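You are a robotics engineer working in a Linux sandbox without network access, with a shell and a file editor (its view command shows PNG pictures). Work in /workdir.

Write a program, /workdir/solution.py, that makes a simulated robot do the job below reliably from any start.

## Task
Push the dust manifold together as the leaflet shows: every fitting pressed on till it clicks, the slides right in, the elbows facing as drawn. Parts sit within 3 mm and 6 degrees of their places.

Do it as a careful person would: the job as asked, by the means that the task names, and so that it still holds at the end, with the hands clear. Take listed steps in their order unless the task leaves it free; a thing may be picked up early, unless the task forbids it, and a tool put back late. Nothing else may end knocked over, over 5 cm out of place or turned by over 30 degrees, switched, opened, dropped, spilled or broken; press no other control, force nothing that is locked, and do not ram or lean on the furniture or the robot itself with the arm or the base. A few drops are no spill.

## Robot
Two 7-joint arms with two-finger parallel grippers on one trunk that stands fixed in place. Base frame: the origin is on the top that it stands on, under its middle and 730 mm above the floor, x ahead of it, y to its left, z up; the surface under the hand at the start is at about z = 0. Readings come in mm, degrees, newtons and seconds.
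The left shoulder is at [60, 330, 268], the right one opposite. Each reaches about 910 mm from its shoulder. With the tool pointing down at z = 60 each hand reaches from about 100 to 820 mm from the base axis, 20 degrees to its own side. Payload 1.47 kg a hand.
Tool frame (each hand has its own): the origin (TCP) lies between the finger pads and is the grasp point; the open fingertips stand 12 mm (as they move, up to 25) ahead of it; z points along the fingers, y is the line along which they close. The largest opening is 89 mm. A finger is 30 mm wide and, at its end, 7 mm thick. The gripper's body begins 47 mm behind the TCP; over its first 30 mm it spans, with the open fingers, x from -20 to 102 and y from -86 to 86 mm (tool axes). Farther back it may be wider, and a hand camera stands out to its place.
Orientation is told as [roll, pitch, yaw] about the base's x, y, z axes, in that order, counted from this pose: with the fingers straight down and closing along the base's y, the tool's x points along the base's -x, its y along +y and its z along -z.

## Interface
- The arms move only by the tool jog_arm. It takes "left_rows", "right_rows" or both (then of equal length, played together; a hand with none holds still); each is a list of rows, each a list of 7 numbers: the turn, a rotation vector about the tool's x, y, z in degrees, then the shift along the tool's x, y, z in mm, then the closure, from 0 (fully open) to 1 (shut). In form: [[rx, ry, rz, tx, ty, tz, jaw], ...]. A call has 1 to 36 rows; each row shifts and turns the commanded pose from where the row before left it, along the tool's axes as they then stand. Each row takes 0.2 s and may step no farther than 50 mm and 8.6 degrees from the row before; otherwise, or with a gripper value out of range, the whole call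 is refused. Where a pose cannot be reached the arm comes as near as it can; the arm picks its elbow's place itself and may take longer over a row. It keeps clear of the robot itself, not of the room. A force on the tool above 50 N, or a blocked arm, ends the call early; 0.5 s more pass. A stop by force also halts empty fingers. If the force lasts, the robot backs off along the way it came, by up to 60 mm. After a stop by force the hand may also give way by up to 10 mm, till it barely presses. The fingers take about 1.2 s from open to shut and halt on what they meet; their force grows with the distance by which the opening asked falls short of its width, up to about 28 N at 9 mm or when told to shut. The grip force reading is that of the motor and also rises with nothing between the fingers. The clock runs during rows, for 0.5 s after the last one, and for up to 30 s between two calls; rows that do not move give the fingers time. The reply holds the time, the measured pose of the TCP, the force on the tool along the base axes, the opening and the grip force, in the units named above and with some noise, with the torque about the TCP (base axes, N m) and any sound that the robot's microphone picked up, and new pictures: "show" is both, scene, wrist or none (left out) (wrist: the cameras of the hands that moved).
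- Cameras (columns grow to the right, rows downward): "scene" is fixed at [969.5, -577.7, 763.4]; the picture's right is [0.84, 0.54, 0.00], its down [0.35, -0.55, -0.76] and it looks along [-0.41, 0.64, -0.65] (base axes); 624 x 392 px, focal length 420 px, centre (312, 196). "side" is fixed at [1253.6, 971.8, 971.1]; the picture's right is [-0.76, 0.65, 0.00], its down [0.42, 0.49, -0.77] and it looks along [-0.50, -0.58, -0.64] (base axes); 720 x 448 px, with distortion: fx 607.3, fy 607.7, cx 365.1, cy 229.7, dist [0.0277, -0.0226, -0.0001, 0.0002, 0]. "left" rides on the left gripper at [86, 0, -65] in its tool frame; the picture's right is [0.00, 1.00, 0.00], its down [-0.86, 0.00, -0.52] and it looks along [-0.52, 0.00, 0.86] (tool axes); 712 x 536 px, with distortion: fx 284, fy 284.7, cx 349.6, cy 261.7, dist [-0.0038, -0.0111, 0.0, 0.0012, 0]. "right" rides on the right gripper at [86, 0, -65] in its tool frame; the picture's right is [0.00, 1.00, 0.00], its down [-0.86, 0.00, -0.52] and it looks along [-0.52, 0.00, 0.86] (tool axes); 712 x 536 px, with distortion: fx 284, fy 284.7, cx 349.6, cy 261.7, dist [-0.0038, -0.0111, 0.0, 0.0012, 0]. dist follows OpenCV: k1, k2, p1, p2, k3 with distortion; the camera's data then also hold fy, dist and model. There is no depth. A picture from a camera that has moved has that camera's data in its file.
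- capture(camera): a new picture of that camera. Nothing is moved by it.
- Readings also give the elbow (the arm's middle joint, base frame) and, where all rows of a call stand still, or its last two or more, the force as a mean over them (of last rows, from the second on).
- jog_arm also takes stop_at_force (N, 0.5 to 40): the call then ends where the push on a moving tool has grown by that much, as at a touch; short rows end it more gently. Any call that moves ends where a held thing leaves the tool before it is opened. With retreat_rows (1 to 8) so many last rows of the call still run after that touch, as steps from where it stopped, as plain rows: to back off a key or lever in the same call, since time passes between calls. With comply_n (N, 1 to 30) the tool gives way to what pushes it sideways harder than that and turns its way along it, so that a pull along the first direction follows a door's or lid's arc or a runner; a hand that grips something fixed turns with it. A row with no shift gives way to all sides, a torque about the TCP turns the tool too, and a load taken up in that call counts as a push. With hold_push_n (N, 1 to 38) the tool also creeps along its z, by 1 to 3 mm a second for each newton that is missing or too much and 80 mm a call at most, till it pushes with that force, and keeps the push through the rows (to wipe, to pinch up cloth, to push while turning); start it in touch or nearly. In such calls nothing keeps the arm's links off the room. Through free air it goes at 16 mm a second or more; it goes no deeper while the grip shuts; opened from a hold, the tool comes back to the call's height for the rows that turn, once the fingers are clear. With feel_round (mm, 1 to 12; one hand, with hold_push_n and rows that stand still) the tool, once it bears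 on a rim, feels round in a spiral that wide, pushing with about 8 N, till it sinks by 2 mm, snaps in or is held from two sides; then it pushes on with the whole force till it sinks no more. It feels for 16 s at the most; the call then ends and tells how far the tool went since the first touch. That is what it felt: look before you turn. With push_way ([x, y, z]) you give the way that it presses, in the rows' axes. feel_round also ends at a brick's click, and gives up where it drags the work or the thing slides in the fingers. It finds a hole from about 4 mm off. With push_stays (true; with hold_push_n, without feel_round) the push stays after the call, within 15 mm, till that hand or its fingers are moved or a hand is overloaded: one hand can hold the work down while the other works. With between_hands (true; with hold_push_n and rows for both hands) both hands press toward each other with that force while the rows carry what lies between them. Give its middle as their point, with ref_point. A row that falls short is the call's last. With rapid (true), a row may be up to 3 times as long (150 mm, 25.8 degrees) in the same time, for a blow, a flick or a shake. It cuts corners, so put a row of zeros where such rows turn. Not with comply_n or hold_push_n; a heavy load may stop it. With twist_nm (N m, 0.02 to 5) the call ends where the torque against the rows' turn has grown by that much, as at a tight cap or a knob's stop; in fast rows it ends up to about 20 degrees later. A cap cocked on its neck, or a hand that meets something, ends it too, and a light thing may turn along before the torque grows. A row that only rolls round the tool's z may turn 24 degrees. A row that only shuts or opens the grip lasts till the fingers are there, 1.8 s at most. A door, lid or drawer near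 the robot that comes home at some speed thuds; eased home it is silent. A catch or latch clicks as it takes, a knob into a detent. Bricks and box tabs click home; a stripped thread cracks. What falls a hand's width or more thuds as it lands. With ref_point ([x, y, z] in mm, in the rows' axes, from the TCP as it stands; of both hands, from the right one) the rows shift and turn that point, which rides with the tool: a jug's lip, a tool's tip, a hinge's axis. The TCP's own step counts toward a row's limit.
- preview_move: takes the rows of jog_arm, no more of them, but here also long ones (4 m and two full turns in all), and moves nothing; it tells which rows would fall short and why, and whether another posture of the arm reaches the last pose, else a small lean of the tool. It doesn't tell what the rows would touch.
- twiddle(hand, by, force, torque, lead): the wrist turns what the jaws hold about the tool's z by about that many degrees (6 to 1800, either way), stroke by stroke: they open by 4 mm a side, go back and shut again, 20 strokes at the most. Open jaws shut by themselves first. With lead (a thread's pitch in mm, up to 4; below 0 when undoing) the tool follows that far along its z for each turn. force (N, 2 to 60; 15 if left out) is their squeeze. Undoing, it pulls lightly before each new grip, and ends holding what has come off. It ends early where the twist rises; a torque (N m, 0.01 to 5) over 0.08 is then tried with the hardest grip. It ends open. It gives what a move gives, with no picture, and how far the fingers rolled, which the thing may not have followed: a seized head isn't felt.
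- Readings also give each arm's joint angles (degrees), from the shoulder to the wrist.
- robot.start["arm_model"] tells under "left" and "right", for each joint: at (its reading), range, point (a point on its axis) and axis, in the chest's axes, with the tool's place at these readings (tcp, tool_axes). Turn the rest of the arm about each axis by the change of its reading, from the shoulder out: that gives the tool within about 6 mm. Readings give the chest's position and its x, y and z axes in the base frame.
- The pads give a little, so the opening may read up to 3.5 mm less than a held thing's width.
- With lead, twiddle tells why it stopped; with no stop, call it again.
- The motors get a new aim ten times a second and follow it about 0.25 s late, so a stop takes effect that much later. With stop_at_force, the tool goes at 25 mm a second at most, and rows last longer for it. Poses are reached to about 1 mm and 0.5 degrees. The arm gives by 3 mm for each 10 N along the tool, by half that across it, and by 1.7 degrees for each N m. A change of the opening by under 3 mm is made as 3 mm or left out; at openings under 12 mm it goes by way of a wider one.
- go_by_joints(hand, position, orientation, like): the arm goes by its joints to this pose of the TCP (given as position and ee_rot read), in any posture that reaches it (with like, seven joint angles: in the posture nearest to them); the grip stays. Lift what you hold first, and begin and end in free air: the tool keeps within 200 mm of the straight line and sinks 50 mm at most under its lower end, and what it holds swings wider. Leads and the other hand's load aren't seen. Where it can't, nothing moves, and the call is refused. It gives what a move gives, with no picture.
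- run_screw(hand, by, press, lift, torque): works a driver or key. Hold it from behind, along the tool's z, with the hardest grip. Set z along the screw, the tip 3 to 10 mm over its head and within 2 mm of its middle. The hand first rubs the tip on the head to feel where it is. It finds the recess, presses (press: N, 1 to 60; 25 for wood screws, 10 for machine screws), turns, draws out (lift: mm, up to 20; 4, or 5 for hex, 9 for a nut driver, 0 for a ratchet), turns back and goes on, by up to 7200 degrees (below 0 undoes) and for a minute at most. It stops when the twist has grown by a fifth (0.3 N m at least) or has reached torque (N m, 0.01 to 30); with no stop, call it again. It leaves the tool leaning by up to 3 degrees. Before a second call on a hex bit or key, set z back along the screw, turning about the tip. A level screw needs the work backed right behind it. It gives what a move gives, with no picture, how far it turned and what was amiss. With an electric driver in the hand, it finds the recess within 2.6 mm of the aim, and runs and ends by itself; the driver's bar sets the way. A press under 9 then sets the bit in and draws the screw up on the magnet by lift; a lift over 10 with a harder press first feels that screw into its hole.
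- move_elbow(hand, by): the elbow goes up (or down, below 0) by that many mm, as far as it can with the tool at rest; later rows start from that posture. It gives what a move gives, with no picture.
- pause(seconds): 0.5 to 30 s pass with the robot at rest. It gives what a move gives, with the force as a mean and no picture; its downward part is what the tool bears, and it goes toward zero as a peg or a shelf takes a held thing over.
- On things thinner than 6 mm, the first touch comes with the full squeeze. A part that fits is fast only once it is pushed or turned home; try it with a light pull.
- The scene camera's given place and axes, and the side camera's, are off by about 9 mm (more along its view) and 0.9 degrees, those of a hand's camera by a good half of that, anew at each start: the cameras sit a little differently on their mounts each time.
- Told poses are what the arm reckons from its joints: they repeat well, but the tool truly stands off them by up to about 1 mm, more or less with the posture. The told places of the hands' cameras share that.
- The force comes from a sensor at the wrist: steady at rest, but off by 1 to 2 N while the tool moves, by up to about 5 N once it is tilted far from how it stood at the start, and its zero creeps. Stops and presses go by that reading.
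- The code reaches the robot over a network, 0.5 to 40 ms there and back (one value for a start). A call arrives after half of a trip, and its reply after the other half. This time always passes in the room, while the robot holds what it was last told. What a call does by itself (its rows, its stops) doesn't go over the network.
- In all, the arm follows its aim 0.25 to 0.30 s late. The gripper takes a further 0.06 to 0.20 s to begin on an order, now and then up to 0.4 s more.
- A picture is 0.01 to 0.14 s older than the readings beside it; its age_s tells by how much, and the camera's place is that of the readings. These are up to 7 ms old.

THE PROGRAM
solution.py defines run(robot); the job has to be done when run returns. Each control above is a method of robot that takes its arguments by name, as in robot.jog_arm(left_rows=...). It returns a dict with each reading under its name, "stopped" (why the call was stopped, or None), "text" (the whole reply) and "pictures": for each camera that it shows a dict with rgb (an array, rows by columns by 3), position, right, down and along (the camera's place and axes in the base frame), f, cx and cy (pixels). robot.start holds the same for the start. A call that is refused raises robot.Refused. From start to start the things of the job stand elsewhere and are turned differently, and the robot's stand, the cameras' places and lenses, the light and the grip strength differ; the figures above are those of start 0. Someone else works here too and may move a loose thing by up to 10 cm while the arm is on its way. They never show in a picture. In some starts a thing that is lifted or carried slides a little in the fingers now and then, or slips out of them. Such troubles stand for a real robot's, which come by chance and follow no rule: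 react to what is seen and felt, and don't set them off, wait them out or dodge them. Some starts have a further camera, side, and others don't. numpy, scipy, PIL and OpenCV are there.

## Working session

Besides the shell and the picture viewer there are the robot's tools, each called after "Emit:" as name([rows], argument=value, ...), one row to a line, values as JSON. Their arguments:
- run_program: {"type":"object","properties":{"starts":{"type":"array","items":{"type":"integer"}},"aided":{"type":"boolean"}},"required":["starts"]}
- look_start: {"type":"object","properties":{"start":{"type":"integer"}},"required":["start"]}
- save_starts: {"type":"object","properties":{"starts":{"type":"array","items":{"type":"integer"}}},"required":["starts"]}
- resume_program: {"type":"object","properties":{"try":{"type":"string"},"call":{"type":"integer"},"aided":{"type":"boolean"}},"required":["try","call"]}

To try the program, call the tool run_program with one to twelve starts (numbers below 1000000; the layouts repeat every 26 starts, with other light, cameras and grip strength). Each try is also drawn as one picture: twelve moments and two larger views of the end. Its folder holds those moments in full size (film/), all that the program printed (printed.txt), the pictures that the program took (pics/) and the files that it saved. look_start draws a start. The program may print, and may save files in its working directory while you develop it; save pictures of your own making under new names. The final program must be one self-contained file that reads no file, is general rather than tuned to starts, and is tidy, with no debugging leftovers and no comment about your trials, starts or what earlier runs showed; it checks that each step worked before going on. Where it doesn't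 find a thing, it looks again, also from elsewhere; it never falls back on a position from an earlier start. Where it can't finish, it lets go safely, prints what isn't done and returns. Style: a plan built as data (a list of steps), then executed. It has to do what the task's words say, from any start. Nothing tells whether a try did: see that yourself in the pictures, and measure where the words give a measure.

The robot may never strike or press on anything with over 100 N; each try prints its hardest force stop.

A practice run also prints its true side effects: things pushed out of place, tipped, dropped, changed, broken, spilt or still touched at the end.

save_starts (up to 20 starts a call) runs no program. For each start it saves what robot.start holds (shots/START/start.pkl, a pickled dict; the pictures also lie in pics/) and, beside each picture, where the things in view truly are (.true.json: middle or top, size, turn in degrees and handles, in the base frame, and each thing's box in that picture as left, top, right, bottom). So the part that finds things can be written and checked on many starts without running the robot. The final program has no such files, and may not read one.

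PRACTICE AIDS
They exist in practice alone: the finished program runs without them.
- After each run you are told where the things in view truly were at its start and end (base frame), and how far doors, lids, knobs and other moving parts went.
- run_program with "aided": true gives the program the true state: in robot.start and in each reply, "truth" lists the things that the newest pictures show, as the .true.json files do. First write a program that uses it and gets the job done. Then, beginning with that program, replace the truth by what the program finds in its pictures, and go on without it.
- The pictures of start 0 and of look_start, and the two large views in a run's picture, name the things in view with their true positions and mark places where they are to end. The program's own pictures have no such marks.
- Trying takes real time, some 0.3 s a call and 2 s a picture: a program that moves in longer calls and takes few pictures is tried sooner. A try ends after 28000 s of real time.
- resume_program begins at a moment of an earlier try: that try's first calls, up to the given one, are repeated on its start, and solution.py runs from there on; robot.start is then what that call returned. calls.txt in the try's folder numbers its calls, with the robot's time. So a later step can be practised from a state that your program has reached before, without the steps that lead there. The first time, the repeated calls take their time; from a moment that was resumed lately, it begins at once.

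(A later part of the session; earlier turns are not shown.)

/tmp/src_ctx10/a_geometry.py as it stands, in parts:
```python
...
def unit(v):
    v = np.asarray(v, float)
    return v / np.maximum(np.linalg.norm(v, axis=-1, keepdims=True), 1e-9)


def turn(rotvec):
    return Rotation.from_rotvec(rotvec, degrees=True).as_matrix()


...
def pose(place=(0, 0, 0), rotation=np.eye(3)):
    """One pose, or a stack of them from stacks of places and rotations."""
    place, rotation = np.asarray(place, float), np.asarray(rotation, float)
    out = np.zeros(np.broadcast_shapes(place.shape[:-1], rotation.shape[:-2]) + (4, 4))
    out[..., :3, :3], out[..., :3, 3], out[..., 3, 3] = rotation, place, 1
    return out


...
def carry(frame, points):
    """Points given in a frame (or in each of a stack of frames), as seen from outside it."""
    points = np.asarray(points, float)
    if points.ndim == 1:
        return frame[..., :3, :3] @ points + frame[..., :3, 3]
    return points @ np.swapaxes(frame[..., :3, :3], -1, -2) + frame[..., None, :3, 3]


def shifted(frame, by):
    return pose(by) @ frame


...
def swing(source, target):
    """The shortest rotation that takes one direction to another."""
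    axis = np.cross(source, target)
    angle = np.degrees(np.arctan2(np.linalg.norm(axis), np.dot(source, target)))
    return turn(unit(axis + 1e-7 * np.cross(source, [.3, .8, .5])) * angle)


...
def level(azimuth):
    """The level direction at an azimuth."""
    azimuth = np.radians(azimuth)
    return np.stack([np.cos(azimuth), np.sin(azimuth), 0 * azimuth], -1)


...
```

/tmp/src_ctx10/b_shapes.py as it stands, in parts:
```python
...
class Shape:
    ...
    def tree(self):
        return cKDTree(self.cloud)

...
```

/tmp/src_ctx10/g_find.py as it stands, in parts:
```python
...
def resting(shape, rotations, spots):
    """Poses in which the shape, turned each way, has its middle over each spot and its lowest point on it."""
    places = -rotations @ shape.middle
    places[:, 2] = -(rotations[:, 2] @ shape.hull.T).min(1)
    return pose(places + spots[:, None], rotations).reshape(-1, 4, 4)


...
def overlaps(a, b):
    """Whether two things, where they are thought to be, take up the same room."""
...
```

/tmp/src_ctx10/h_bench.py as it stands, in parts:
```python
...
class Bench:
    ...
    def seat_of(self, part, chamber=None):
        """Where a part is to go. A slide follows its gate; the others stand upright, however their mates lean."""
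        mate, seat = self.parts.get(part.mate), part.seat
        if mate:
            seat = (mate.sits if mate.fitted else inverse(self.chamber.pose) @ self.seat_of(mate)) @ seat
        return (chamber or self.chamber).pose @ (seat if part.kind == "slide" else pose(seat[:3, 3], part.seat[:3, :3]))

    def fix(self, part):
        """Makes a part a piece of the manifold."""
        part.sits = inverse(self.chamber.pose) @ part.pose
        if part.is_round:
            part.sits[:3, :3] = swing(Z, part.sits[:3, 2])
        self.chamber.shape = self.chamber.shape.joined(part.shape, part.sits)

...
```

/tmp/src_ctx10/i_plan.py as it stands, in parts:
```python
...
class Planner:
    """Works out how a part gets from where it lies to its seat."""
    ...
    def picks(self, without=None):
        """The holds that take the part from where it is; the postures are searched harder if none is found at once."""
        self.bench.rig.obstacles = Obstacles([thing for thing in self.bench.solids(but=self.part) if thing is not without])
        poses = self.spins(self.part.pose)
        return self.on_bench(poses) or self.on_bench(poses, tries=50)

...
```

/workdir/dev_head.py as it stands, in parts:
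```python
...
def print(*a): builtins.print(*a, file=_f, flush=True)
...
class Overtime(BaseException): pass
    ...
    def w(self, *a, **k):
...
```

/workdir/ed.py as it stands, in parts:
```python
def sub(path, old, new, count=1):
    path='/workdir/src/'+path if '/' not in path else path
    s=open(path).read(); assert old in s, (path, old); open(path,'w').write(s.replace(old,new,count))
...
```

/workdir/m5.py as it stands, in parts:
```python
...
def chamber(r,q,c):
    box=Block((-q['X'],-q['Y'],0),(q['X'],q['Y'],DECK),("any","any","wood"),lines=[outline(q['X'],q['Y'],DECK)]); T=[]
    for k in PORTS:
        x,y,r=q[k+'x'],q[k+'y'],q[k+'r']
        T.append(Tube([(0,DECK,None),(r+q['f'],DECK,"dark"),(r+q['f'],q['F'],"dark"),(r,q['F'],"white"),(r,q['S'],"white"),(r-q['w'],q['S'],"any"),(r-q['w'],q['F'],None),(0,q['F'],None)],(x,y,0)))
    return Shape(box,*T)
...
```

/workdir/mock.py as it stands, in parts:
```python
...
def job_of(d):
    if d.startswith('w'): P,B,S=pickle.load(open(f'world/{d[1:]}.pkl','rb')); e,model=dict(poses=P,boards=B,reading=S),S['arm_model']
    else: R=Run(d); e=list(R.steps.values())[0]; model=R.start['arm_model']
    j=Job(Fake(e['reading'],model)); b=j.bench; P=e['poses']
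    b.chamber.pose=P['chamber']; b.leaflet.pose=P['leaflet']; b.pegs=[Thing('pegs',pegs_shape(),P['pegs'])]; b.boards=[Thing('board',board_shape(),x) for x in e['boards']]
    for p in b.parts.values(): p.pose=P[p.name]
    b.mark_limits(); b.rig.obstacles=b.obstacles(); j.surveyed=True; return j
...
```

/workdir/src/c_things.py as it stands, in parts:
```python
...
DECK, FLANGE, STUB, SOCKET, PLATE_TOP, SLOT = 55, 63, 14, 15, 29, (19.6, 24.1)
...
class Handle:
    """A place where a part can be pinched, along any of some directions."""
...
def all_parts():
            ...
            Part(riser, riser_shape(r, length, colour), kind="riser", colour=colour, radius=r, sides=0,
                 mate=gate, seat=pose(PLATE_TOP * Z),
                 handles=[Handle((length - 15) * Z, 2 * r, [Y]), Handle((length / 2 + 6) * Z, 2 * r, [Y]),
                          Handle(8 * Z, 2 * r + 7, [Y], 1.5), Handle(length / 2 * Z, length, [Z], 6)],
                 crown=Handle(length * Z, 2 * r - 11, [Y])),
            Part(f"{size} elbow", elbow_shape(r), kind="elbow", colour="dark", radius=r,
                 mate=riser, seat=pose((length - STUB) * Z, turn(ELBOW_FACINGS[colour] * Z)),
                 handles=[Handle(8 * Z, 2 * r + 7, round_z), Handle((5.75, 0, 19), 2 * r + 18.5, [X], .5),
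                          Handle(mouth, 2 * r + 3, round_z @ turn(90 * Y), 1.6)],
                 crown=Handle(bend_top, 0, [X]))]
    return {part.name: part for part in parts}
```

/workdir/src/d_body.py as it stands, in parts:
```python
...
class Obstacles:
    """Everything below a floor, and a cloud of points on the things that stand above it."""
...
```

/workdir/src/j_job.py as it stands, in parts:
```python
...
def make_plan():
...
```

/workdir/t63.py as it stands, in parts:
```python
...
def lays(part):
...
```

View /workdir/v/show.png

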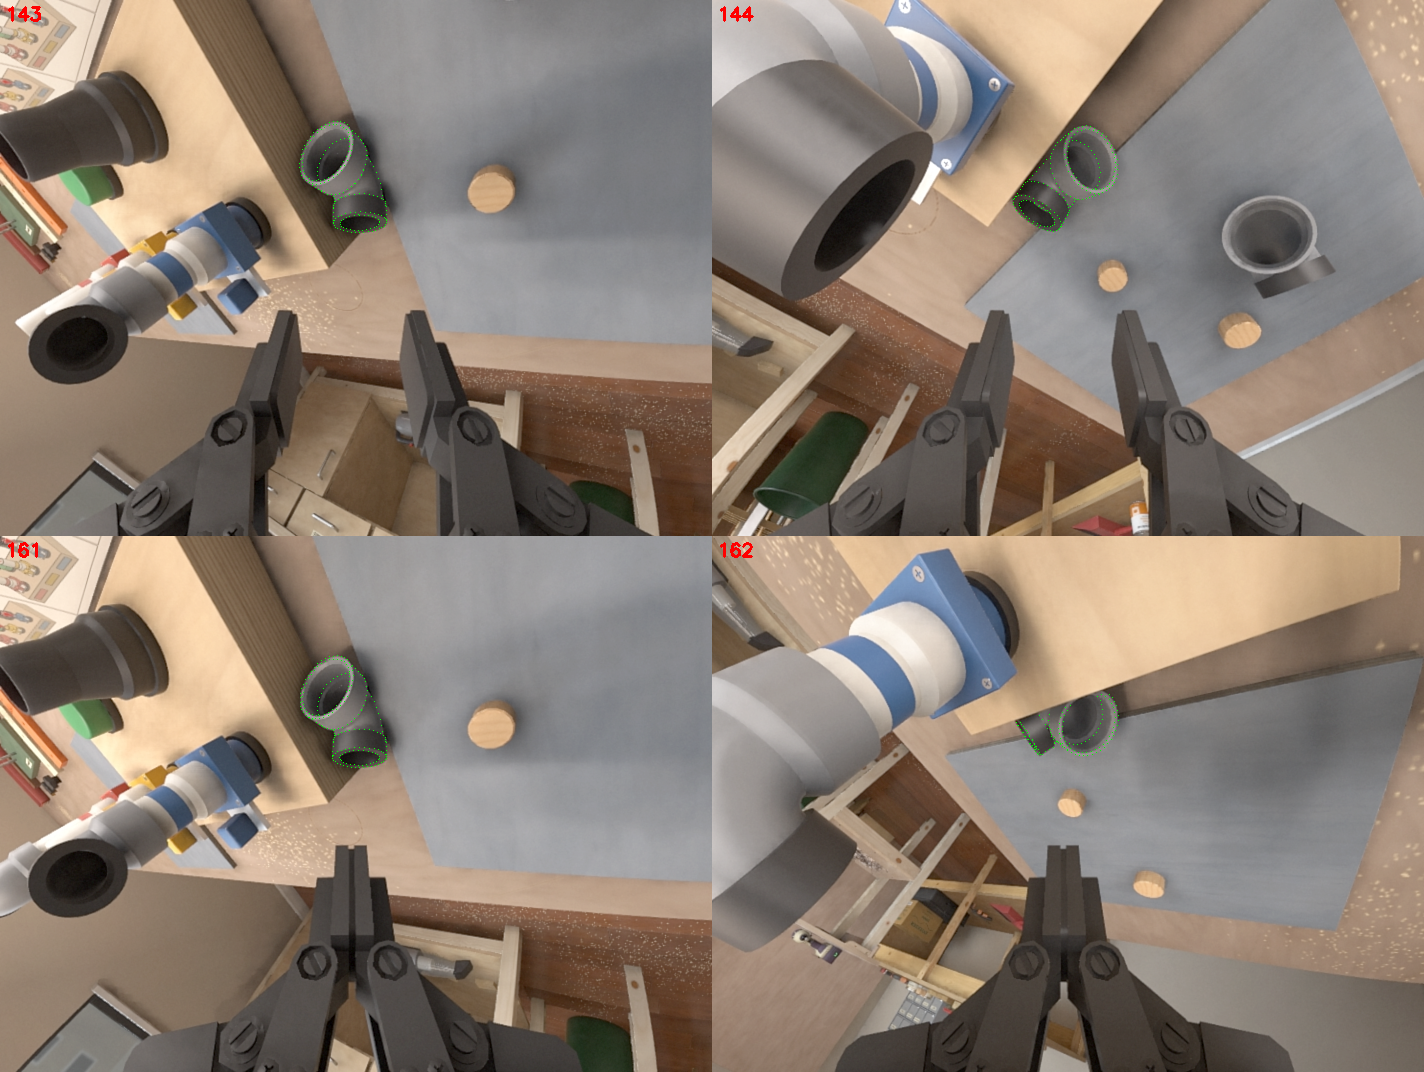

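```bash
cd /workdir && cat src/e_arm.py
```

```text
# ---------------------------------------------------------------- moving the arms

class Halt(Exception):
    """What was under way cannot go on as planned."""


# A picture that shows nothing of what is sought can also leave a fit without a solution.
SETBACKS = Halt, ValueError, LookupError


# The gap that is kept in free air and from a parked arm, and the second to fourth joints of a raised arm.
MARGIN, ROOMY, RAISED = 22.0, 55.0, (-10, 0, 42)


def travel(a, b):
    """How far apart postures are, with the joints near the shoulder counting most."""
    return np.linalg.norm((a - b) * [1, 1, .8, .8, .5, .5, .3], axis=-1)


class Way:
    """The search for an arm's way to a posture. A tree grows from either end; its branches are chains of postures."""

    def __init__(self, arm, goal):
        self.arm, self.linkage, self.ends = arm, arm.linkage, np.stack([arm.posture, goal])
        self.gaps = partial(arm.clearance, hand=arm.hand_balls(), others=arm.other.balls())
        self.end_gaps, self.trees = self.gaps(self.ends), [[[end]] for end in self.ends]

    def clear(self, postures):
        wanted = (self.end_gaps - 2 + .8 * travel(postures[:, None], self.ends)).min(1)
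        return self.gaps(postures) > np.minimum(wanted, MARGIN)

    def single(self, steps):
        """Whether a move by joints goes straight through these postures: the tool keeps near the chord and hardly under
        its lower end, the wrist stays above that end or sinks little more than the tool does, and no load tips far."""
        tools, joints, _ = self.linkage.forward(steps)
        if len(self.arm.load) and angle_between(tools[:, 2, :3], tools[0, 2, :3]).max() > 28:
            return False
        places, wrist, lower = tools[:, :3, 3], joints[:, 5, 2], tools[[0, -1], 2, 3].min()
        bulge = np.linalg.norm(places - np.linspace(places[0], places[-1], len(places)), axis=1).max()
        return bulge < 130 and places[:, 2].min() > lower - 30 and wrist.min() > lower + min(65, wrist[0] - places[0, 2] - 45)

    def join(self, a, b):
        """The hops of a straight join; None if it isn't clear."""
        steps = np.linspace(a, b, 3 + int(travel(a, b) / 1.5))
        if not self.clear(steps[::5]).all():
            return None
        if self.single(steps):
            return [b] if self.clear(steps).all() else None
        halfway = self.linkage.definite((a + b) / 2) if travel(a, b) > 30 else (a + b) / 2
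        return (first := self.join(a, halfway)) and (second := self.join(halfway, b)) and first + second

    def tips(self):
        return [np.array([branch[-1] for branch in tree]) for tree in self.trees]

    def grow(self, which, aims, reach):
        """Lets a tree grow toward each aim from its nearest tip, as far as that is clear."""
        tips, aims = self.tips()[which], np.clip(aims, *self.linkage.bounds)
        nearest = travel(aims[:, None], tips).argmin(1)
        share = reach / np.maximum(travel(aims, tips[nearest]), reach)[:, None]
        aims = self.linkage.definite(tips[nearest] + (aims - tips[nearest]) * share)
        lines = np.linspace(tips[nearest], aims, 2 + int(travel(aims, tips[nearest]).max() / 3), axis=1)[:, 1:]
        free = np.logical_and.accumulate(self.clear(lines.reshape(-1, 7)).reshape(len(aims), -1), 1)
        free &= (self.linkage.definite(lines) == lines).all(-1)
        self.trees[which] += [self.trees[which][i] + [line[good][-1]] for i, line, good in zip(nearest, lines, free) if good.any()]

    def lifted(self, posture):
        """The posture with the tool higher by various amounts, and with the arm more or less raised."""
        tools = shifted(self.linkage.forward(posture)[0], np.array([40, 80, 130, 200])[:, None] * Z)
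        raised = np.array([posture[0], *RAISED, *posture[4:]])
        return np.vstack([self.linkage.solve(tools, np.tile(posture, (4, 1)))[0], (posture + raised) / 2, raised])

    def straightened(self, chain):
        """The hops along a chain of postures, leaving out those that can be passed by."""
        if len(chain) == 1:
            return []
        shortcuts = ((i, hops) for i in range(len(chain) - 1, 0, -1) if (hops := self.join(chain[0], chain[i])))
        i, hops = next(shortcuts, (1, [chain[1]]))
        return hops + self.straightened(chain[i:])

    def find(self):
        """The hops of a clear way: straight, or back along the trail, or with the tool lifted, or else by chance detours."""
        if direct := self.join(*self.ends):
            return direct
        for posture in self.arm.trail[::-1]:
            self.grow(0, posture[None], 200)
        chance, tried = np.random.default_rng(0), set()
        for detours, which in product(range(60), (0, 1)):
            scatter = chance.normal(0, (1, 1, 1, 1, 2, 2, 2), (40, 7)) * chance.uniform(0, 40, (40, 1))
            aims = chance.choice(np.vstack(self.tips()), 40) + scatter if detours else self.lifted(self.ends[which])
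            self.grow(which, aims, 24 if detours else 200)
            out, back = self.tips()
            lengths = travel(out[:, None], back)
            if not detours:
                lengths += travel(out, self.ends[0])[:, None] + travel(back, self.ends[1])
            pairs = (pair for pair in zip(*np.unravel_index(np.argsort(lengths, None), lengths.shape)) if pair not in tried)
            for a, b in islice(pairs, 3 if detours else 40 * which):
                tried.add((a, b))
                if self.join(out[a], back[b]):
                    return self.straightened(self.trees[0][a] + self.trees[1][b][::-1])
        raise Halt(f"the {self.arm.side} arm finds no clear way")


class Rig:
    """The robot, its latest readings and what it has to keep clear of."""

    def __init__(self, robot):
        self.robot, self.reading, self.clicks = robot, robot.start, 0
        self.obstacles, self.room = Obstacles([]), Room()
        self.arms = [Arm(self, "left"), Arm(self, "right")]

    @property
    def leaning(self):
        return "leant on" in self.reading["text"]

    def look(self, camera):
        picture = self.robot.capture(camera=camera.name)["pictures"][camera.name]
        return View(picture, camera, np.vstack([mast_balls()] + [arm.outline() for arm in self.arms]))

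    def call(self, control, **arguments):
        try:
            self.reading = getattr(self.robot, control)(**arguments)
        except self.robot.Refused as refusal:
            raise Halt(f"{control} was refused: {refusal}") from None
        self.clicks += any(sound in str(self.reading.get("heard")) for sound in ("snap", "click"))
        return self.reading["stopped"]


class Arm:
    """One arm. Its load is what it carries, as balls in the tool's frame; its claim is room that it is about to need,
    and its trail holds the postures by which it came."""

    def __init__(self, rig, side):
        self.rig, self.side = rig, side
        chest = pose(rig.reading["chest position"], np.transpose(rig.reading["chest axes"]))
        self.linkage = Linkage(rig.reading["arm_model"][side], chest)
        self.aim, self.jaw = self.tool, 0.0
        self.load, self.claim = NO_BALLS, NO_BALLS
        self.camera = Camera(side)
        self.trail, self.parked = [], False

    def read(self, name):
        return np.array(self.rig.reading[f"{self.side}_{name}"], float)

    @property
    def tool(self):
        return pose(self.read("position"), Rotation.from_euler("xyz", self.read("ee_rot"), True).as_matrix() @ TOOL_DOWN)

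    @property
    def posture(self):
        return self.read("joint angles")

    @property
    def opening(self):
        return float(np.clip(self.read("opening"), 0, WIDEST))

    @property
    def force(self):
        return self.read("wrist_force")

    @property
    def other(self):
        return next(arm for arm in self.rig.arms if arm is not self)

    def hand_balls(self):
        return np.vstack([rough_gripper_balls(self.opening), self.load])

    def moving_balls(self, postures):
        tools, links = self.linkage.balls(postures)
        return np.concatenate([links, carry_balls(tools, self.hand_balls())], -2)

    def balls(self, posture=None):
        return np.vstack([self.linkage.column, self.moving_balls(self.posture if posture is None else posture), self.claim])

    def outline(self):
        """The arm as it stands, in balls fine enough to tell what it hides."""
        links = self.linkage.balls(self.posture)[1]
        return np.vstack([self.linkage.column, links, carry_balls(self.tool, gripper_balls(self.opening))])

    def clearance(self, postures, hand, others=None, touching=False):
        """The least gap in each posture between the arm, with these balls as its hand, and everything else.

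        With touching, the hand need only keep clear of the robot.
        """
        tools, links = self.linkage.balls(postures)
        hand = carry_balls(tools, hand)
        moving = np.concatenate([links, hand], 1)
        fixed = np.vstack([mast_balls(), self.other.linkage.column if others is None else others])
        upper = links[:, None, Linkage.UPPER]
        apart = np.linalg.norm(hand[:, :, None, :3] - upper[..., :3], axis=-1) - hand[:, :, None, 3] - upper[..., 3]
        return np.min([4 * self.rig.obstacles.gap(links[:, Linkage.BULK]),
                       self.rig.obstacles.gap((links if touching else moving)[:, Linkage.BEYOND]),
                       self.rig.room.gap(moving[:, Linkage.BEYOND]), gap_between(moving, fixed), apart.min((1, 2)),
                       gap_between(np.concatenate([links[:, Linkage.WRIST], hand], 1), self.linkage.column)], 0)

    def postures_for(self, targets, hand, others=None, least=4.0, tries=6, touching=False):
        """For each target the least strained clear posture and its cost, which is infinite if there is none."""
        guesses = self.linkage.guesses(targets, tries)
        guesses[:, 0, :6] = self.posture[:6]
        postures, reached = self.linkage.solve(np.repeat(targets, tries, 0), guesses.reshape(-1, 7))
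        costs = np.full(len(postures), np.inf)
        if reached.any():
            gaps = self.clearance(postures[reached], hand, others, touching)
            costs[reached] = np.where(gaps < least, np.inf, self.linkage.strain(postures[reached]) - gaps / 30 + 1)
        costs = (costs + travel(postures, self.posture) / 250).reshape(-1, tries)
        best = np.arange(len(targets)), costs.argmin(1)
        return postures.reshape(-1, tries, 7)[best], costs[best]

    def go(self, target, posture=None):
        """Goes through free air to a pose of the tool."""
        if posture is None:
            (posture,), (cost,) = self.postures_for(target[None], self.hand_balls(), self.other.balls(), tries=16)
            if cost == np.inf:
                raise Halt(f"the {self.side} arm has no posture for its goal")
        if abs(posture - self.posture).max() < .3:
            return
        self.parked = False
        if self.other.parked:
            self.other.park(*np.linspace(self.posture, posture, 5)[1:])
        self.trail = [self.posture] + Way(self, posture).find()[:-1]
        for hop in self.trail[1:]:
            self.hop(self.linkage.forward(hop)[0], hop)
        self.hop(target, posture)

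    def hop(self, tool, posture, splits=2):
        """One move by joints; where the robot refuses it, it is made in halves."""
        angles = Rotation.from_matrix(tool[:3, :3] @ TOOL_DOWN).as_euler("xyz", True)
        try:
            stopped = self.rig.call("go_by_joints", hand=self.side, position=tool[:3, 3].tolist(),
                                    orientation=angles.tolist(), like=posture.tolist())
        except Halt:
            if not splits:
                raise
            halfway = self.linkage.definite((self.posture + posture) / 2)
            self.hop(self.linkage.forward(halfway)[0], halfway, splits - 1)
            return self.hop(tool, posture, splits - 1)
        self.aim = self.tool if stopped else tool
        if np.linalg.norm(self.tool[:3, 3] - tool[:3, 3]) > 8:
            raise Halt(f"the {self.side} arm fell short: {stopped}")

    def go_to_posture(self, posture):
        self.go(self.linkage.forward(posture)[0], posture)

    def confine(self):
        """Bounds the first joint to what the shoulder can swing through without meeting anything."""
        for end, sign in enumerate((-1, 1)):
            swings = np.arange(0, self.linkage.limits[end, 0] - self.posture[0] + sign / 2, sign)
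            postures = self.posture + swings[:, None] * np.eye(7)[0]
            gaps = self.rig.obstacles.gap(self.linkage.balls(postures)[1][:, Linkage.HUB])
            free = np.append(gaps > min(gaps[0] - .5, 4), False)
            self.linkage.bounds[end, 0] = postures[free.argmin() - 1, 0]

    def rests(self):
        """The raised postures that the arm can take, the nearest first; or else its posture."""
        swings = np.clip([self.posture[0], *range(-140, 81, 20)], -140, 80).clip(*self.linkage.bounds[:, 0] + [2, -2])
        rests = np.array([(swung, *RAISED, 0, 100, self.posture[6])
                          for swung in sorted(set(swings), key=lambda swung: abs(swung - self.posture[0]))])
        free = self.clearance(rests, self.hand_balls()) > MARGIN
        return rests[free] if free.any() else self.posture[None]

    def leeway(self, postures):
        """For each posture, how far the other arm can keep from this one when it is parked."""
        balls, gaps = self.moving_balls(postures), np.full(len(postures), -np.inf)
        for rest in self.other.moving_balls(self.other.rests()):
            if (tight := gaps < ROOMY).any():
                gaps[tight] = np.maximum(gaps[tight], gap_between(balls[tight], rest))
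        return gaps

    def park(self, *postures):
        """Raises the arm out of the way, clear of the other arm as it stands and in these postures."""
        needed = np.vstack([self.other.balls(posture) for posture in (self.other.posture, *postures)])
        rests = self.rests()
        gaps = np.minimum(gap_between(self.moving_balls(rests), needed), ROOMY)
        if self.parked and gap_between(self.moving_balls(self.posture), needed) > .7 * gaps.max():
            return
        for rest in rests[np.argsort(np.arange(len(rests)) / 2 - gaps)[:5]]:
            with suppress(Halt):
                self.go_to_posture(rest)
                self.parked = True
                return

    def jog(self, rows, **options):
        return self.rig.call("jog_arm", **{f"{self.side}_rows": [[*map(float, row), self.jaw] for row in rows]}, **options)

    def move(self, target, step=14.0, **options):
        """Goes straight to a pose of the tool; tells why it stopped early, if it did."""
        change = inverse(self.aim) @ target
        rotvec, shift = rotvec_of(change[:3, :3]), change[:3, 3]
        count = int(np.clip(np.ceil(max(np.linalg.norm(shift) / step, np.linalg.norm(rotvec) / 5)), 1, 36))
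        rows = [[*rotvec / count, *turn(-rotvec * i / count) @ shift / count] for i in range(count)]
        stopped = self.jog(rows, **options)
        self.aim = self.tool if stopped or "comply_n" in options else target
        return stopped

    def follow(self, tools, force, step=3.0):
        """Goes through poses of the tool, making up at each for the arm's sag and friction; tells whether it met the force."""
        return any(self.move(tool @ inverse(self.tool) @ self.aim, step=step, stop_at_force=force) or self.rig.leaning
                   for tool in tools)

    def retreat(self, target):
        """Goes straight to a pose, on through light touches, and stops only where it is held back again and again."""
        return any(not self.move(target, step=5, stop_at_force=8) for _ in range(3))

    def ease(self, way, goal, force, zero, step):
        """Pushes along a direction step by step, yielding sideways, up to a click, so much force or the goal pose."""
        for _ in range(60):
            load = self.force - zero
            against = -load @ way
            if self.rig.clicks or against > force or (goal - self.tool)[:3, 3] @ way < 0:
                break
            aside = load + against * way
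            onward = np.clip(.3 * (force + 3 - against - np.linalg.norm(aside)), .5, step)
            self.move(shifted(self.aim, np.clip(.3 * aside, -1.5, 1.5) + onward * way), step=1.7)
        self.move(self.tool)

    def feel_along(self, shift, force, step=1.5):
        """Shifts the tool slowly until it meets so much force; tells whether it did."""
        return bool(self.move(shifted(self.aim, shift), step=step, stop_at_force=force))

    def open_to(self, opening):
        jaw = 1 - float(np.clip(opening, 0, WIDEST)) / WIDEST
        if jaw != self.jaw:
            self.jaw = jaw
            self.jog([np.zeros(6)])

    def press(self, way, force, **options):
        """Pushes along a direction with the tool otherwise at rest."""
        stopped = self.jog(np.zeros((5, 6)), hold_push_n=force, push_way=(self.tool[:3, :3].T @ way).tolist(), **options)
        self.aim = self.tool
        return stopped

    def look(self):
        return self.rig.look(self.camera)

    def look_round(self):
        """Pictures all round from where the hand is, with only its wrist turning."""
        views = []
        for roll in sorted((-120, 0, 120), reverse=bool(self.posture[6] > 0)):
            with suppress(Halt):
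                self.go_to_posture(np.append(self.posture[:6], roll))
                views.append(self.look())
        return views

    def look_at(self, target, directions, distance):
        return self.look() if self.aim_at(target, directions, distance) else None

    def aim_at(self, target, directions, distance):
        """Points the camera at a point along one of the directions, the first if it can; tells whether it got there."""
        gaze = HAND_CAMERA[:3, :3] @ unit([0, -.3, 1])
        rolls = np.arange(0, 360, 30)[:, None]
        rotations = np.vstack([turn(rolls * unit(d)) @ swing(gaze, unit(d)) for d in directions])
        tools = pose(target - rotations @ (distance * gaze + HAND_CAMERA[:3, 3]), rotations)
        postures, costs = self.postures_for(tools, self.hand_balls(), self.other.balls(), least=MARGIN, tries=4)
        costs += np.arange(len(tools)) // len(rolls) * .4 + travel(postures, self.posture) / 120
        for i in np.argsort(costs)[:3]:
            if costs[i] < np.inf:
                with suppress(Halt):
                    self.go(tools[i], postures[i])
                    return True
        return False
```

```bash
cd /workdir && sed -n 1,75p src/d_body.py; cat t63.py; ls world | wc -l
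```

```text
# ---------------------------------------------------------------- the robot's body

WIDEST = 89.0
NO_BALLS = np.zeros((0, 4))
TOOL_DOWN = np.diag([-1.0, 1.0, -1.0])
HAND_CAMERA = pose((86, 0, -65), np.array([[0, 1, 0], [-.8549, 0, -.5189], [-.5189, 0, .8549]]).T)


def balls_at(centres, radius):
    """Balls are rows of x, y, z and radius."""
    centres = np.asarray(centres, float)
    return np.concatenate([centres, np.broadcast_to(radius, centres.shape[:-1])[..., None]], -1)


def balls_in(low, high, radius):
    """Balls that fill a box and bulge a little over its faces."""
    inset = .8 * radius
    grid = [np.linspace(a + inset, b - inset, 1 + int(np.ceil((b - a - 2 * inset) / (2 * radius))))
            for a, b in zip(low, high)]
    return balls_at(list(product(*grid)), radius)


def carry_balls(frame, balls):
    return balls_at(carry(frame, balls[:, :3]), balls[:, 3])


def gap_between(these, those):
    """The least gap between two sets of balls; the first may be a stack of sets."""
    apart = cdist(these[..., :3].reshape(-1, 3), those[:, :3]) - those[:, 3]
    return (apart.min(1).reshape(these.shape[:-1]) - these[..., 3]).min(-1)


def cut_by_balls(points, eye, balls):
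    """Whether one of the balls lies between each of the points and the eye."""
    offsets, lengths = balls[:, :3] - eye, np.linalg.norm(points - eye, axis=1)
    along = unit(points - eye) @ offsets.T
    return np.any((np.sum(offsets ** 2, axis=1) - along ** 2 < balls[:, 3] ** 2) & (along > 0) & (along < lengths[:, None]), axis=1)


def fingertip(opening):
    """How far the fingertips stand ahead of the TCP."""
    return np.sqrt(55 ** 2 - (opening / 2 - 9) ** 2) - 30


PAD = np.vstack([balls_in((-15, 0, -12), (15, 7, 0), 2.2), balls_in((-15, 0, -40), (15, 7, -12), 4.38),
                 balls_in((-9, 7, -48), (9, 15, -10), 5)])
PALM = np.vstack([balls_in((-24, -53, -80), (24, 53, -48), 11), balls_in((-35, -53, -160), (35, 53, -80), 24),
                  balls_at(between((30, 0, -126), (84, 0, -90), 14), 12),
                  balls_at([(94, 0, -83), (-46, 0, -92), (-46, 0, -111), (0, 0, -175)], [25, 21, 21, 52])])


@cache
def gripper_balls(opening):
    """The gripper in the tool's frame."""
    opening = min(opening, WIDEST)
    root = np.array([0, opening / 2, fingertip(opening)])
    hinge, knuckle = root + (0, 10, -47), root + (0, 38, -79)
    links = np.vstack([between(hinge, knuckle, 8), [knuckle], between(knuckle, (0, 35, -91), 14),
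                       between(hinge, (0, 20, -76), 14) + 6 * X, between(hinge, (0, 20, -76), 14) - 6 * X])
    finger = np.vstack([PAD + [*root, 0], balls_at(links, 10)])
    return np.vstack([finger, finger * [1, -1, 1, 1], PALM])


def rough_gripper_balls(opening):
    """A few large balls that hold the gripper."""
    side, tip = opening / 2, fingertip(opening)
    half = np.array([(0, side + 5, tip - 11, 20), (0, side + 8, tip - 38, 22), (0, side + 30, tip - 75, 25),
                     (0, 28, -72, 37), (0, 25, -120, 48)])
    middle = [(94, 0, -83, 26), (60, 0, -108, 22), (-42, 0, -101, 30), (0, 0, -170, 55)]
    return np.vstack([half, half * [1, -1, 1, 1], middle])


def mast_balls():
from mock import *
import mock; mock_nm=mock._nm
def lays(part):
    H=part.shape.hull; ch=ConvexHull(H); com=part.shape.points.mean(0) if part.kind!='slide' else None
    if com is None:
        r=part.radius; vb=(2*r+4.5)*(2*r+34.4)*4.2; vk=14*15*17.3
        com=(vb*np.array([0,0,2.1])+vk*np.array([0,-r-8.5,12.8]))/(vb+vk)
    D=spread(3000); ups=[]
    # local minima of the height of the centre of mass
    h=lambda U:(U@com)-(H@U.T).min(0)
    U=D.copy(); rng=np.random.default_rng(0); U=U[rng.choice(len(U),300,replace=False)]
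    for s in [.1]*40+[.03]*60+[.01]*60:
        V=unit(U+rng.normal(0,s,U.shape)); ok=h(V)<h(U); U[ok]=V[ok]
    out=[]
    for u in U:
        if part.is_round: u=np.array([np.hypot(*u[:2]),0,u[2]])
        elif part.kind=='slide': u=np.array([abs(u[0]),u[1],u[2]])
        elif part.kind=='elbow': u=np.array([u[0],abs(u[1]),u[2]])
        elif part.kind=='gate': u=np.array([abs(u[0]),u[1],u[2]])
        for o in out:
            if angle_between(o[0],u)<9: o[1]+=1; break
        else: out.append([u,1])
    return sorted(out,key=lambda o:-o[1])
if __name__=='__main__':
  j=job_of(sys.argv[1]); b=j.bench; names=[a.replace('_',' ') for a in sys.argv[2:]]
  order=[s.part for s in make_plan() if s.part]
  for name in order:
    p=b.parts[name]
    if name in names:
        spot=p.middle*(X+Y)+9*Z
        keep={q:q.pose for q in b.loose if q is not p}
        for q in keep: q.pose=None
        for u,n in lays(p):
            if n<3: continue
            res=[]
            for yaw in (0,120,240):
                p.pose=resting(p.shape,(turn(yaw*Z)@swing(u,Z))[None],spot[None])[0]; chain=[]
                for k in range(4):
                    P=Planner(b,p); m=_nm(P) if 0 else mock_nm(P)
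                    tag=''
                    if m is None: m=P.aside(); tag='a'
                    if m is None: chain.append('NONE'); break
                    chain.append('%s%s%.0f(%.0f)'%(tag,'H' if len(m.holds)>2 else '',P.grips.widths[m.holds[0].grip],m.cost))
                    if m.seats: break
                    p.pose=m.holds[-1].at
                else: chain.append('LOOP')
                res.append('>'.join(chain))
            print(name,'up',u.round(2),'tilt %.0f'%angle_between(u,Z),'%d%%'%(n/3),'|',' ; '.join(res),flush=True)
        for q,x in keep.items(): q.pose=x
    p.pose=b.seat_of(p); b.fix(p)
4
```

```bash
cd /workdir && export OMP_NUM_THREADS=1 OPENBLAS_NUM_THREADS=1 && python - <<'E'
from ed import sub
sub('src/c_things.py','''                          Handle(mouth, 2 * r + 3, round_z @ turn(90 * Y), 1.6)],''','''                          Handle(mouth, 2 * r + 3, round_z @ turn(90 * Y), 1.6),
                          Handle((5.8, 0, r + 11.8), (4 * r + 42) / np.sqrt(2), [unit(X + Z)], 6)],''')
E
./build.sh; cat dev.py | head -30; python mock.py -v 036_start170:medium_elbow
```

```text
2578 solution.py
from tools import *
import time, glob, os
for _f in sorted(glob.glob('/workdir/src/*.py')): exec(compile(open(_f).read(),_f,'exec'))
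np.set_printoptions(precision=2,suppress=True,linewidth=200)
def Cam(n='x'): return Camera(n)
def links_of(S): return {h:Linkage(S['arm_model'][h],pose(S['chest position'],np.transpose(S['chest axes']))) for h in('left','right')}
def robot_balls(K,r):
    out=[mast_balls()]
    for h,k in K.items():
        T,B=k.balls(np.array(r[h+'_joint angles'])); T=pose(r[h+'_position'],Rotation.from_euler('xyz',r[h+'_ee_rot'],True).as_matrix()@TOOL_DOWN)
        out+=[k.column,B,carry_balls(T,gripper_balls(np.clip(r[h+'_opening'],0,89)))]
    return np.vstack(out)
def overlay(things,v,at=None,half=None,size=500,gamma=.8,others=(),r=1):
    if at is None: c0=v.size/2; k=size/v.size[0]; sz=(size,int(size*.753))
    else: c0=v.project(at); k=size/(2*half*v.scale_at(at)); sz=(size,size)
    o=np.array(sz)/2
    im=cv2.warpAffine(v.picture['rgb'],np.array([[k,0,o[0]-k*c0[0]],[0,k,o[1]-k*c0[1]]]),sz,flags=cv2.INTER_CUBIC)
    im=(255*(im/255.)**gamma).astype(np.uint8)
    for t in things:
        if t.pose is None: continue
        P=carry(t.pose,t.shape.edges(carry(inverse(t.pose),v.eye),3000)[0]); P=P[v.sees(P,[x for x in others if x is not t])]
        for u in (v.project(P)-c0)*k+o: cv2.circle(im,tuple(np.round(u).astype(int).tolist()),r,(0,255,0),-1)
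    return im
def loadrun(d):
    S,LOG,T=pickle.load(open(f'/workdir/runs/{d}/log.pkl','rb')); K=links_of(S); C={n:Cam(n) for n in('left','right','scene','side')}
    V=[]
    for e in LOG:
        v=View(e['pic'],C[e['side']],robot_balls(K,e['reading'])); v.tag=e['tag']; v.reading=e['reading']; V.append(v)
    return S,V,T,C
class FakeRig: pass
== 036_start170 [-15. 167.] [ -6. 166.]
  medium elbow | 11.3 l75/37 l75/73 r39/55 r39/0 
  calls 52 cpu 5
```

```bash
cd /workdir && export OMP_NUM_THREADS=1 OPENBLAS_NUM_THREADS=1 && cat mkres.py r1.py r2.py; cat dev_head.py
```

```text
# mkres.py run  pic-number|step_name  [extra.py]  -> r0.py ; prints the call to resume from
from dev import *
import sys,base64
R=Run(sys.argv[1]); k=sys.argv[2]; e=R.pics[int(k)] if k.isdigit() else R.steps[k.replace('_',' ')]
S={x:e[x] for x in('poses','boards','fitted','cams','arms','part','calls')}; S['start']={k:v for k,v in R.start.items() if k!='truth'}; S['reading']=e['reading']
open('r0.py','w').write('''
import base64
_S = pickle.loads(base64.b64decode(%r))
def resumed(robot):
    class Shim:
        Refused = robot.Refused
        start = dict(_S['start'])
        def __getattr__(s, n): return getattr(robot, n)
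    job = Job(Shim()); b = job.bench; P = _S['poses']; _G['bench'] = b; _G['calls'] = _S['calls']
    b.chamber.pose = P['chamber']; b.leaflet.pose = P['leaflet']; b.pegs = [Thing('pegs', pegs_shape(), P['pegs'])]
    b.boards = [Thing('board', board_shape(), x) for x in _S['boards']]
    b.mark_limits()
    for p in b.parts.values():
        p.pose = P[p.name]
        if p.name in _S['fitted']: p.sits = _S['fitted'][p.name]; b.chamber.shape = b.chamber.shape.joined(p.shape, p.sits)
    b.rig.reading = _S['reading']
    for a in b.rig.arms:
        a.camera.mount, a.camera.cast = _S['cams'][a.side]; a.aim, a.jaw, a.parked = _S['arms'][a.side]
    b.rig.obstacles = b.obstacles(); job.surveyed = True
    pickle.dump(dict(kind='start', start=_S['start']), _p)
    return job
'''%base64.b64encode(pickle.dumps(S)))
print('resume', R.dir.split('/')[-1], 'call', e['calls'], 'part', e['part'], 'fitted', list(e['fitted']))

def tumble(job, name, up):
    """practice only: leaves a part in an awkward lay"""
    b = job.bench; p = b.parts[name]; b.locate(p); f = Fitter(b, p); picks = f.planner.picks(); up = unit(np.array(up, float))
    for poses in f.planner.stands([a.linkage.shoulder for a in b.rig.arms], pose(rotation=swing(up, Z))):
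        if angle_between(poses[0][2, :3], up) > 3: continue
        ends = f.planner.on_bench(poses)
        for m in f.planner.carries(picks, ends) or f.planner.handovers(picks, ends):
            f.carry_out(replace(m, seats=False)); note('TUMBLED', name); return
    note('could not tumble')
def _run(robot):
    job = resumed(robot)
    for name, up in TODO:
        if up is not None:
            try: tumble(job, name, up)
            except Halt as e: note('tumble halted', e)
        print('RESULT', name, job.trouble_with(Step(0, 'fit', name)))
    job.stand_clear(None)
TODO=[('blue slide',(0,-.38,-.92)),('yellow slide',(0,-.33,-.94)),('red slide',(0.,-.29,-.96))]


# ================= development tracing (not part of the final program)
import builtins, pickle, time, traceback
_f = open("log.txt", "w"); _p = open("states.pkl", "wb"); _G = dict(depth=0, pics=0, calls=0, truth={}, bench=None, fits=[], stack=[], fitter=None)
def print(*a): builtins.print(*a, file=_f, flush=True)
def note(*a): print('  ' * _G['depth'], *a)
np.set_printoptions(precision=1, suppress=True, linewidth=200)
_call = Rig.call
CAP = 3000
class Overtime(BaseException): pass
def _logged(self, control, **k):
    if self.reading['t'] > CAP: raise Overtime()
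    try:
        r = _call(self, control, **k)
    except Halt as e:
        note('REFUSED', control, e, np.round(k.get('like', 0))); raise
    _G['calls'] += 1
    R = self.reading; side = k.get('hand') or ('left' if 'left_rows' in k else 'right')
    extra = [l for l in R['text'].split('\n') if not l.startswith(('left_', 'right_', 'chest', 't:', 'left joints', 'right joints'))]
    note('. #%d %.0fs' % (_G['calls'], R['t']), control[:3], side[0], R[side + '_position'], 'F', R[side + '_wrist_force'], 'w', R[side + '_opening'], ' '.join('%s=%s' % (a[:4], b) for a, b in k.items() if a in ('stop_at_force', 'hold_push_n', 'feel_round', 'comply_n')),
          ('dq %.0f' % (dq := abs(np.array(k['like']) - R[side + '_joint angles']).max()) + (' like %s got %s' % (np.round(k['like']), np.round(R[side + '_joint angles'])) if dq > 20 or k['like'][1] < -35 else '')) if 'like' in k else '', ('STOP ' + str(r)) if r else '', *extra)
    return r
Rig.call = _logged
def _state():
    b = _G['bench']; f = _G['fitter']
    return dict(poses={t.name: t.pose for t in [b.chamber, b.leaflet, *b.pegs, *b.parts.values()]}, boards=[x.pose for x in b.boards], fitted={p.name: p.sits for p in b.parts.values() if p.fitted},
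                cams={a.side: (a.camera.mount, a.camera.cast) for a in b.rig.arms}, arms={a.side: (a.aim, a.jaw, a.parked) for a in b.rig.arms}, reading={k: v for k, v in b.rig.reading.items() if k not in ('pictures', 'truth')},
                stack=list(_G['stack']), calls=_G['calls'], part=f.part.name if f else _G.get('sought'), grasp=f and f.grasp, holder=f and f.holder and f.holder.side)
def _look(rig, cam):
    r = rig.robot.capture(camera=cam.name); _G['calls'] += 1; _G['pics'] += 1
    for t in r.get('truth', []): _G['truth'][t['name']] = t
    pic = r['pictures'][cam.name]
    pickle.dump(dict(_state(), kind='pic', n=_G['pics'], side=cam.name, pic={k: v for k, v in pic.items() if k != 'rgb'}, truth=r.get('truth')), _p); _p.flush()
    note('. #%d PIC %d %s' % (_G['calls'], _G['pics'], cam.name))
    return View(pic, cam, np.vstack([mast_balls()] + [arm.outline() for arm in rig.arms]))
Rig.look = _look
def _tname(p):
    return {'cap': 'green blanking cap', 'adaptor': 'vacuum hose adaptor', 'gate': p.colour + ' blast gate', 'slide': p.colour + ' gate slide', 'riser': p.name + ' pipe', 'elbow': p.name.replace('elbow', 'pipe elbow')}[p.kind]
def _vs(p):
    t = _G['truth'].get(_tname(p))
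    if not t or p.pose is None: return ''
    return 'err %s tilt %.1f/%s yaw %.1f/%s' % (p.middle - t['centre'], angle_between(p.pose[:3, 2], Z), t['tilt'], azimuth_of(p.pose[:3, 0]), t['yaw'])
_best_fits = best_fits
def best_fits(*a):
    r = _best_fits(*a); _G['fits'].append(r[0][0] if r else 0); return r
_shade = slot_shade
def slot_shade(*a):
    r = _shade(*a); r[0] > 4 and _G['fits'].append(round(r[0]) + min(r[1], .99)); return r
def _trace(cls, name, after=None):
    fn = getattr(cls, name)
    def w(self, *a, **k):
        if cls is Fitter: _G['fitter'] = self
        if name == 'confirm': _G['fitter'] = None; _G['sought'] = a[0].name
        if cls is Job: _G['bench'] = self.bench
        label = name + ''.join(' ' + str(getattr(x, 'part', '') or getattr(x, 'name', '')) for x in a[:1])
        if name == 'fit' and cls is Job: pickle.dump(dict(_state(), kind='step', step=a[0].part), _p); _p.flush()
        note('>', label); _G['depth'] += 1; _G['stack'].append(name); n = len(_G['fits']); t = time.process_time()
        old = getattr(self, 'grasp', None)
        try:
            r = fn(self, *a, **k)
            note('<', name, ' '.join('%.2f' % x for x in _G['fits'][n:][-8:]) if after else '', after(self, a, r, old) if after else '', 'cpu %.0f' % (time.process_time() - t) if time.process_time() - t > 3 else '') if after or time.process_time() - t > 3 else None
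            return r
        except Halt as e:
            if not getattr(e, 'told', 0): note('!! HALT', name, e, ' '.join('%.2f' % x for x in _G['fits'][n:][-8:])); e.told = 1
            raise
        except Exception as e:
            if not getattr(e, 'told', 0): note('!! HALT BUG', name, repr(e), traceback.format_exc()[-900:]); e.told = 1
            raise
        finally: _G['depth'] -= 1; _G['stack'].pop()
    setattr(cls, name, w)
def _delta(a, b):
    c = inverse(a) @ b; return '%s %s' % (c[:3, 3], rotvec_of(c[:3, :3]))
_trace(Job, 'survey', lambda s, a, r, o: ''.join('\n      %s %s' % (p.name, 'MISSING' if p.pose is None else _vs(p)) for p in s.bench.parts.values()))
_trace(Job, 'fit'); _trace(Job, 'stand_clear')
_trace(Bench, 'confirm', lambda s, a, r, o: '%s %s' % (bool(r), _vs(a[0]))); _trace(Bench, 'find_slot', lambda s, a, r, o: '%s %s' % (r, _vs(a[0]))); _trace(Bench, 'tour')
_trace(Planner, 'next_move', lambda s, a, m, o: ('%.1f ' % m.cost + ('' if m.seats else 'REST ') + ' '.join('%s%.0f/%.0f' % (h.arm.side[0], s.grips.widths[h.grip], angle_between(h.tool[:3, 2], -Z)) for h in m.holds)) if m else 'NONE')
for _n in 'pick_up hand_over set_down seat press_on slide_in press_home push_on let_go make_room'.split(): _trace(Fitter, _n)
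_trace(Fitter, 'sighting', lambda s, a, r, o: _delta(a[1], r))
_trace(Fitter, 'check_grasp', lambda s, a, r, o: _delta(o, s.grasp) + ' ' + _vs(s.held))
_trace(Bench, 'manifold_in', lambda s, a, r, o: 'seat %s tilt %.1f' % ((s.seat_of(a[1], r) - s.seat_of(a[1]))[:3, 3], angle_between(r.pose[:3, 2], Z)))
_trace(Fitter, 'inspect', lambda s, a, r, o: '%.1f mm %.1f deg %s ' % (np.linalg.norm(r[0]), r[1], r[0]) + _vs(s.part))
_trace(Fitter, 'call_helper', lambda s, a, r, o: r and 'angle %.0f' % angle_between(carry(r.tool, HAND_CAMERA[:3, 3]) - s.held.middle, carry(s.holder.tool, HAND_CAMERA[:3, 3]) - s.held.middle))
_run = run
RESUME = None
def run(robot):
    t = time.time()
    try:
        pickle.dump(dict(kind='start', start={k: v for k, v in robot.start.items() if k != 'pictures'}), _p)
        for x in robot.start.get('truth', []): _G['truth'][x['name']] = x
        _run(robot)
    except BaseException:
        print(traceback.format_exc()); builtins.print('CRASH', traceback.format_exc()[-300:])
    print('real %.0f cpu %.0f calls %d pics %d' % (time.time() - t, time.process_time(), _G['calls'], _G['pics']))
```

```bash
cd /workdir && export OMP_NUM_THREADS=1 OPENBLAS_NUM_THREADS=1 && cat > t70.py <<'E'
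# parts against the chamber's walls or on its deck: is there a pick?
from t63 import *
j=job_of(sys.argv[1]); b=j.bench; rng=np.random.default_rng(1); N=int(sys.argv[2])
for name in [s.part for s in make_plan() if s.part]:
    p=b.parts[name]
    keep={q:q.pose for q in b.loose if q is not p}
    for q in keep: q.pose=None
    L=[(u,n) for u,n in lays(p) if n>=3]; w=np.array([n for u,n in L],float); res={'wall':[], 'deck':[]}
    O=Obstacles([b.chamber],floor=-1e3)
    for where in res:
      while len(res[where])<N:
        u=L[rng.choice(len(L),p=w/w.sum())][0]; R=turn(rng.uniform(0,360)*Z)@swing(u,Z)
        if where=='wall':
            side=rng.integers(4); n=level(90*side); at=n*(150,90,0)+rng.uniform(-1,1)*np.cross(Z,n)*(150,90,0)
            P=resting(p.shape,R[None],at[None])[0]; H=carry(P,p.shape.hull); P=shifted(P,n*(at@n-(H@n).min()+rng.uniform(1,8)))
        else:
            at=np.array([rng.uniform(-135,135),rng.uniform(-75,75),DECK]); P=resting(p.shape,R[None],at[None])[0]
            C=carry(b.chamber.pose@P,p.shape.cloud); C=C[C[:,2]>DECK+5]
            if O.tree.query(C)[0].min()<3: continue
        p.pose=b.chamber.pose@P
        if overlaps(p,b.leaflet) or Obstacles([b.leaflet]).tree.query(p.middle)[0]<50: continue
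        k=Planner(b,p).picks(); res[where].append(bool(k))
    print(name,{k:'%d/%d'%(sum(v),len(v)) for k,v in res.items()},flush=True)
    for q,x in keep.items(): q.pose=x
    p.pose=b.seat_of(p); b.fix(p)
E
timeout 550 python t70.py 036_start170 10
```

```text
adaptor {'wall': '10/10', 'deck': '10/10'}
cap {'wall': '6/10', 'deck': '10/10'}
blue gate {'wall': '5/10', 'deck': '9/10'}
yellow gate {'wall': '7/10', 'deck': '10/10'}
red gate {'wall': '8/10', 'deck': '10/10'}
blue slide {'wall': '7/10', 'deck': '9/10'}
yellow slide {'wall': '10/10', 'deck': '9/10'}
red slide {'wall': '9/10', 'deck': '8/10'}
small riser {'wall': '9/10', 'deck': '10/10'}
medium riser {'wall': '10/10', 'deck': '10/10'}
large riser {'wall': '10/10', 'deck': '10/10'}
small elbow {'wall': '7/10', 'deck': '10/10'}
medium elbow {'wall': '9/10', 'deck': '8/10'}
large elbow {'wall': '9/10', 'deck': '10/10'}
```

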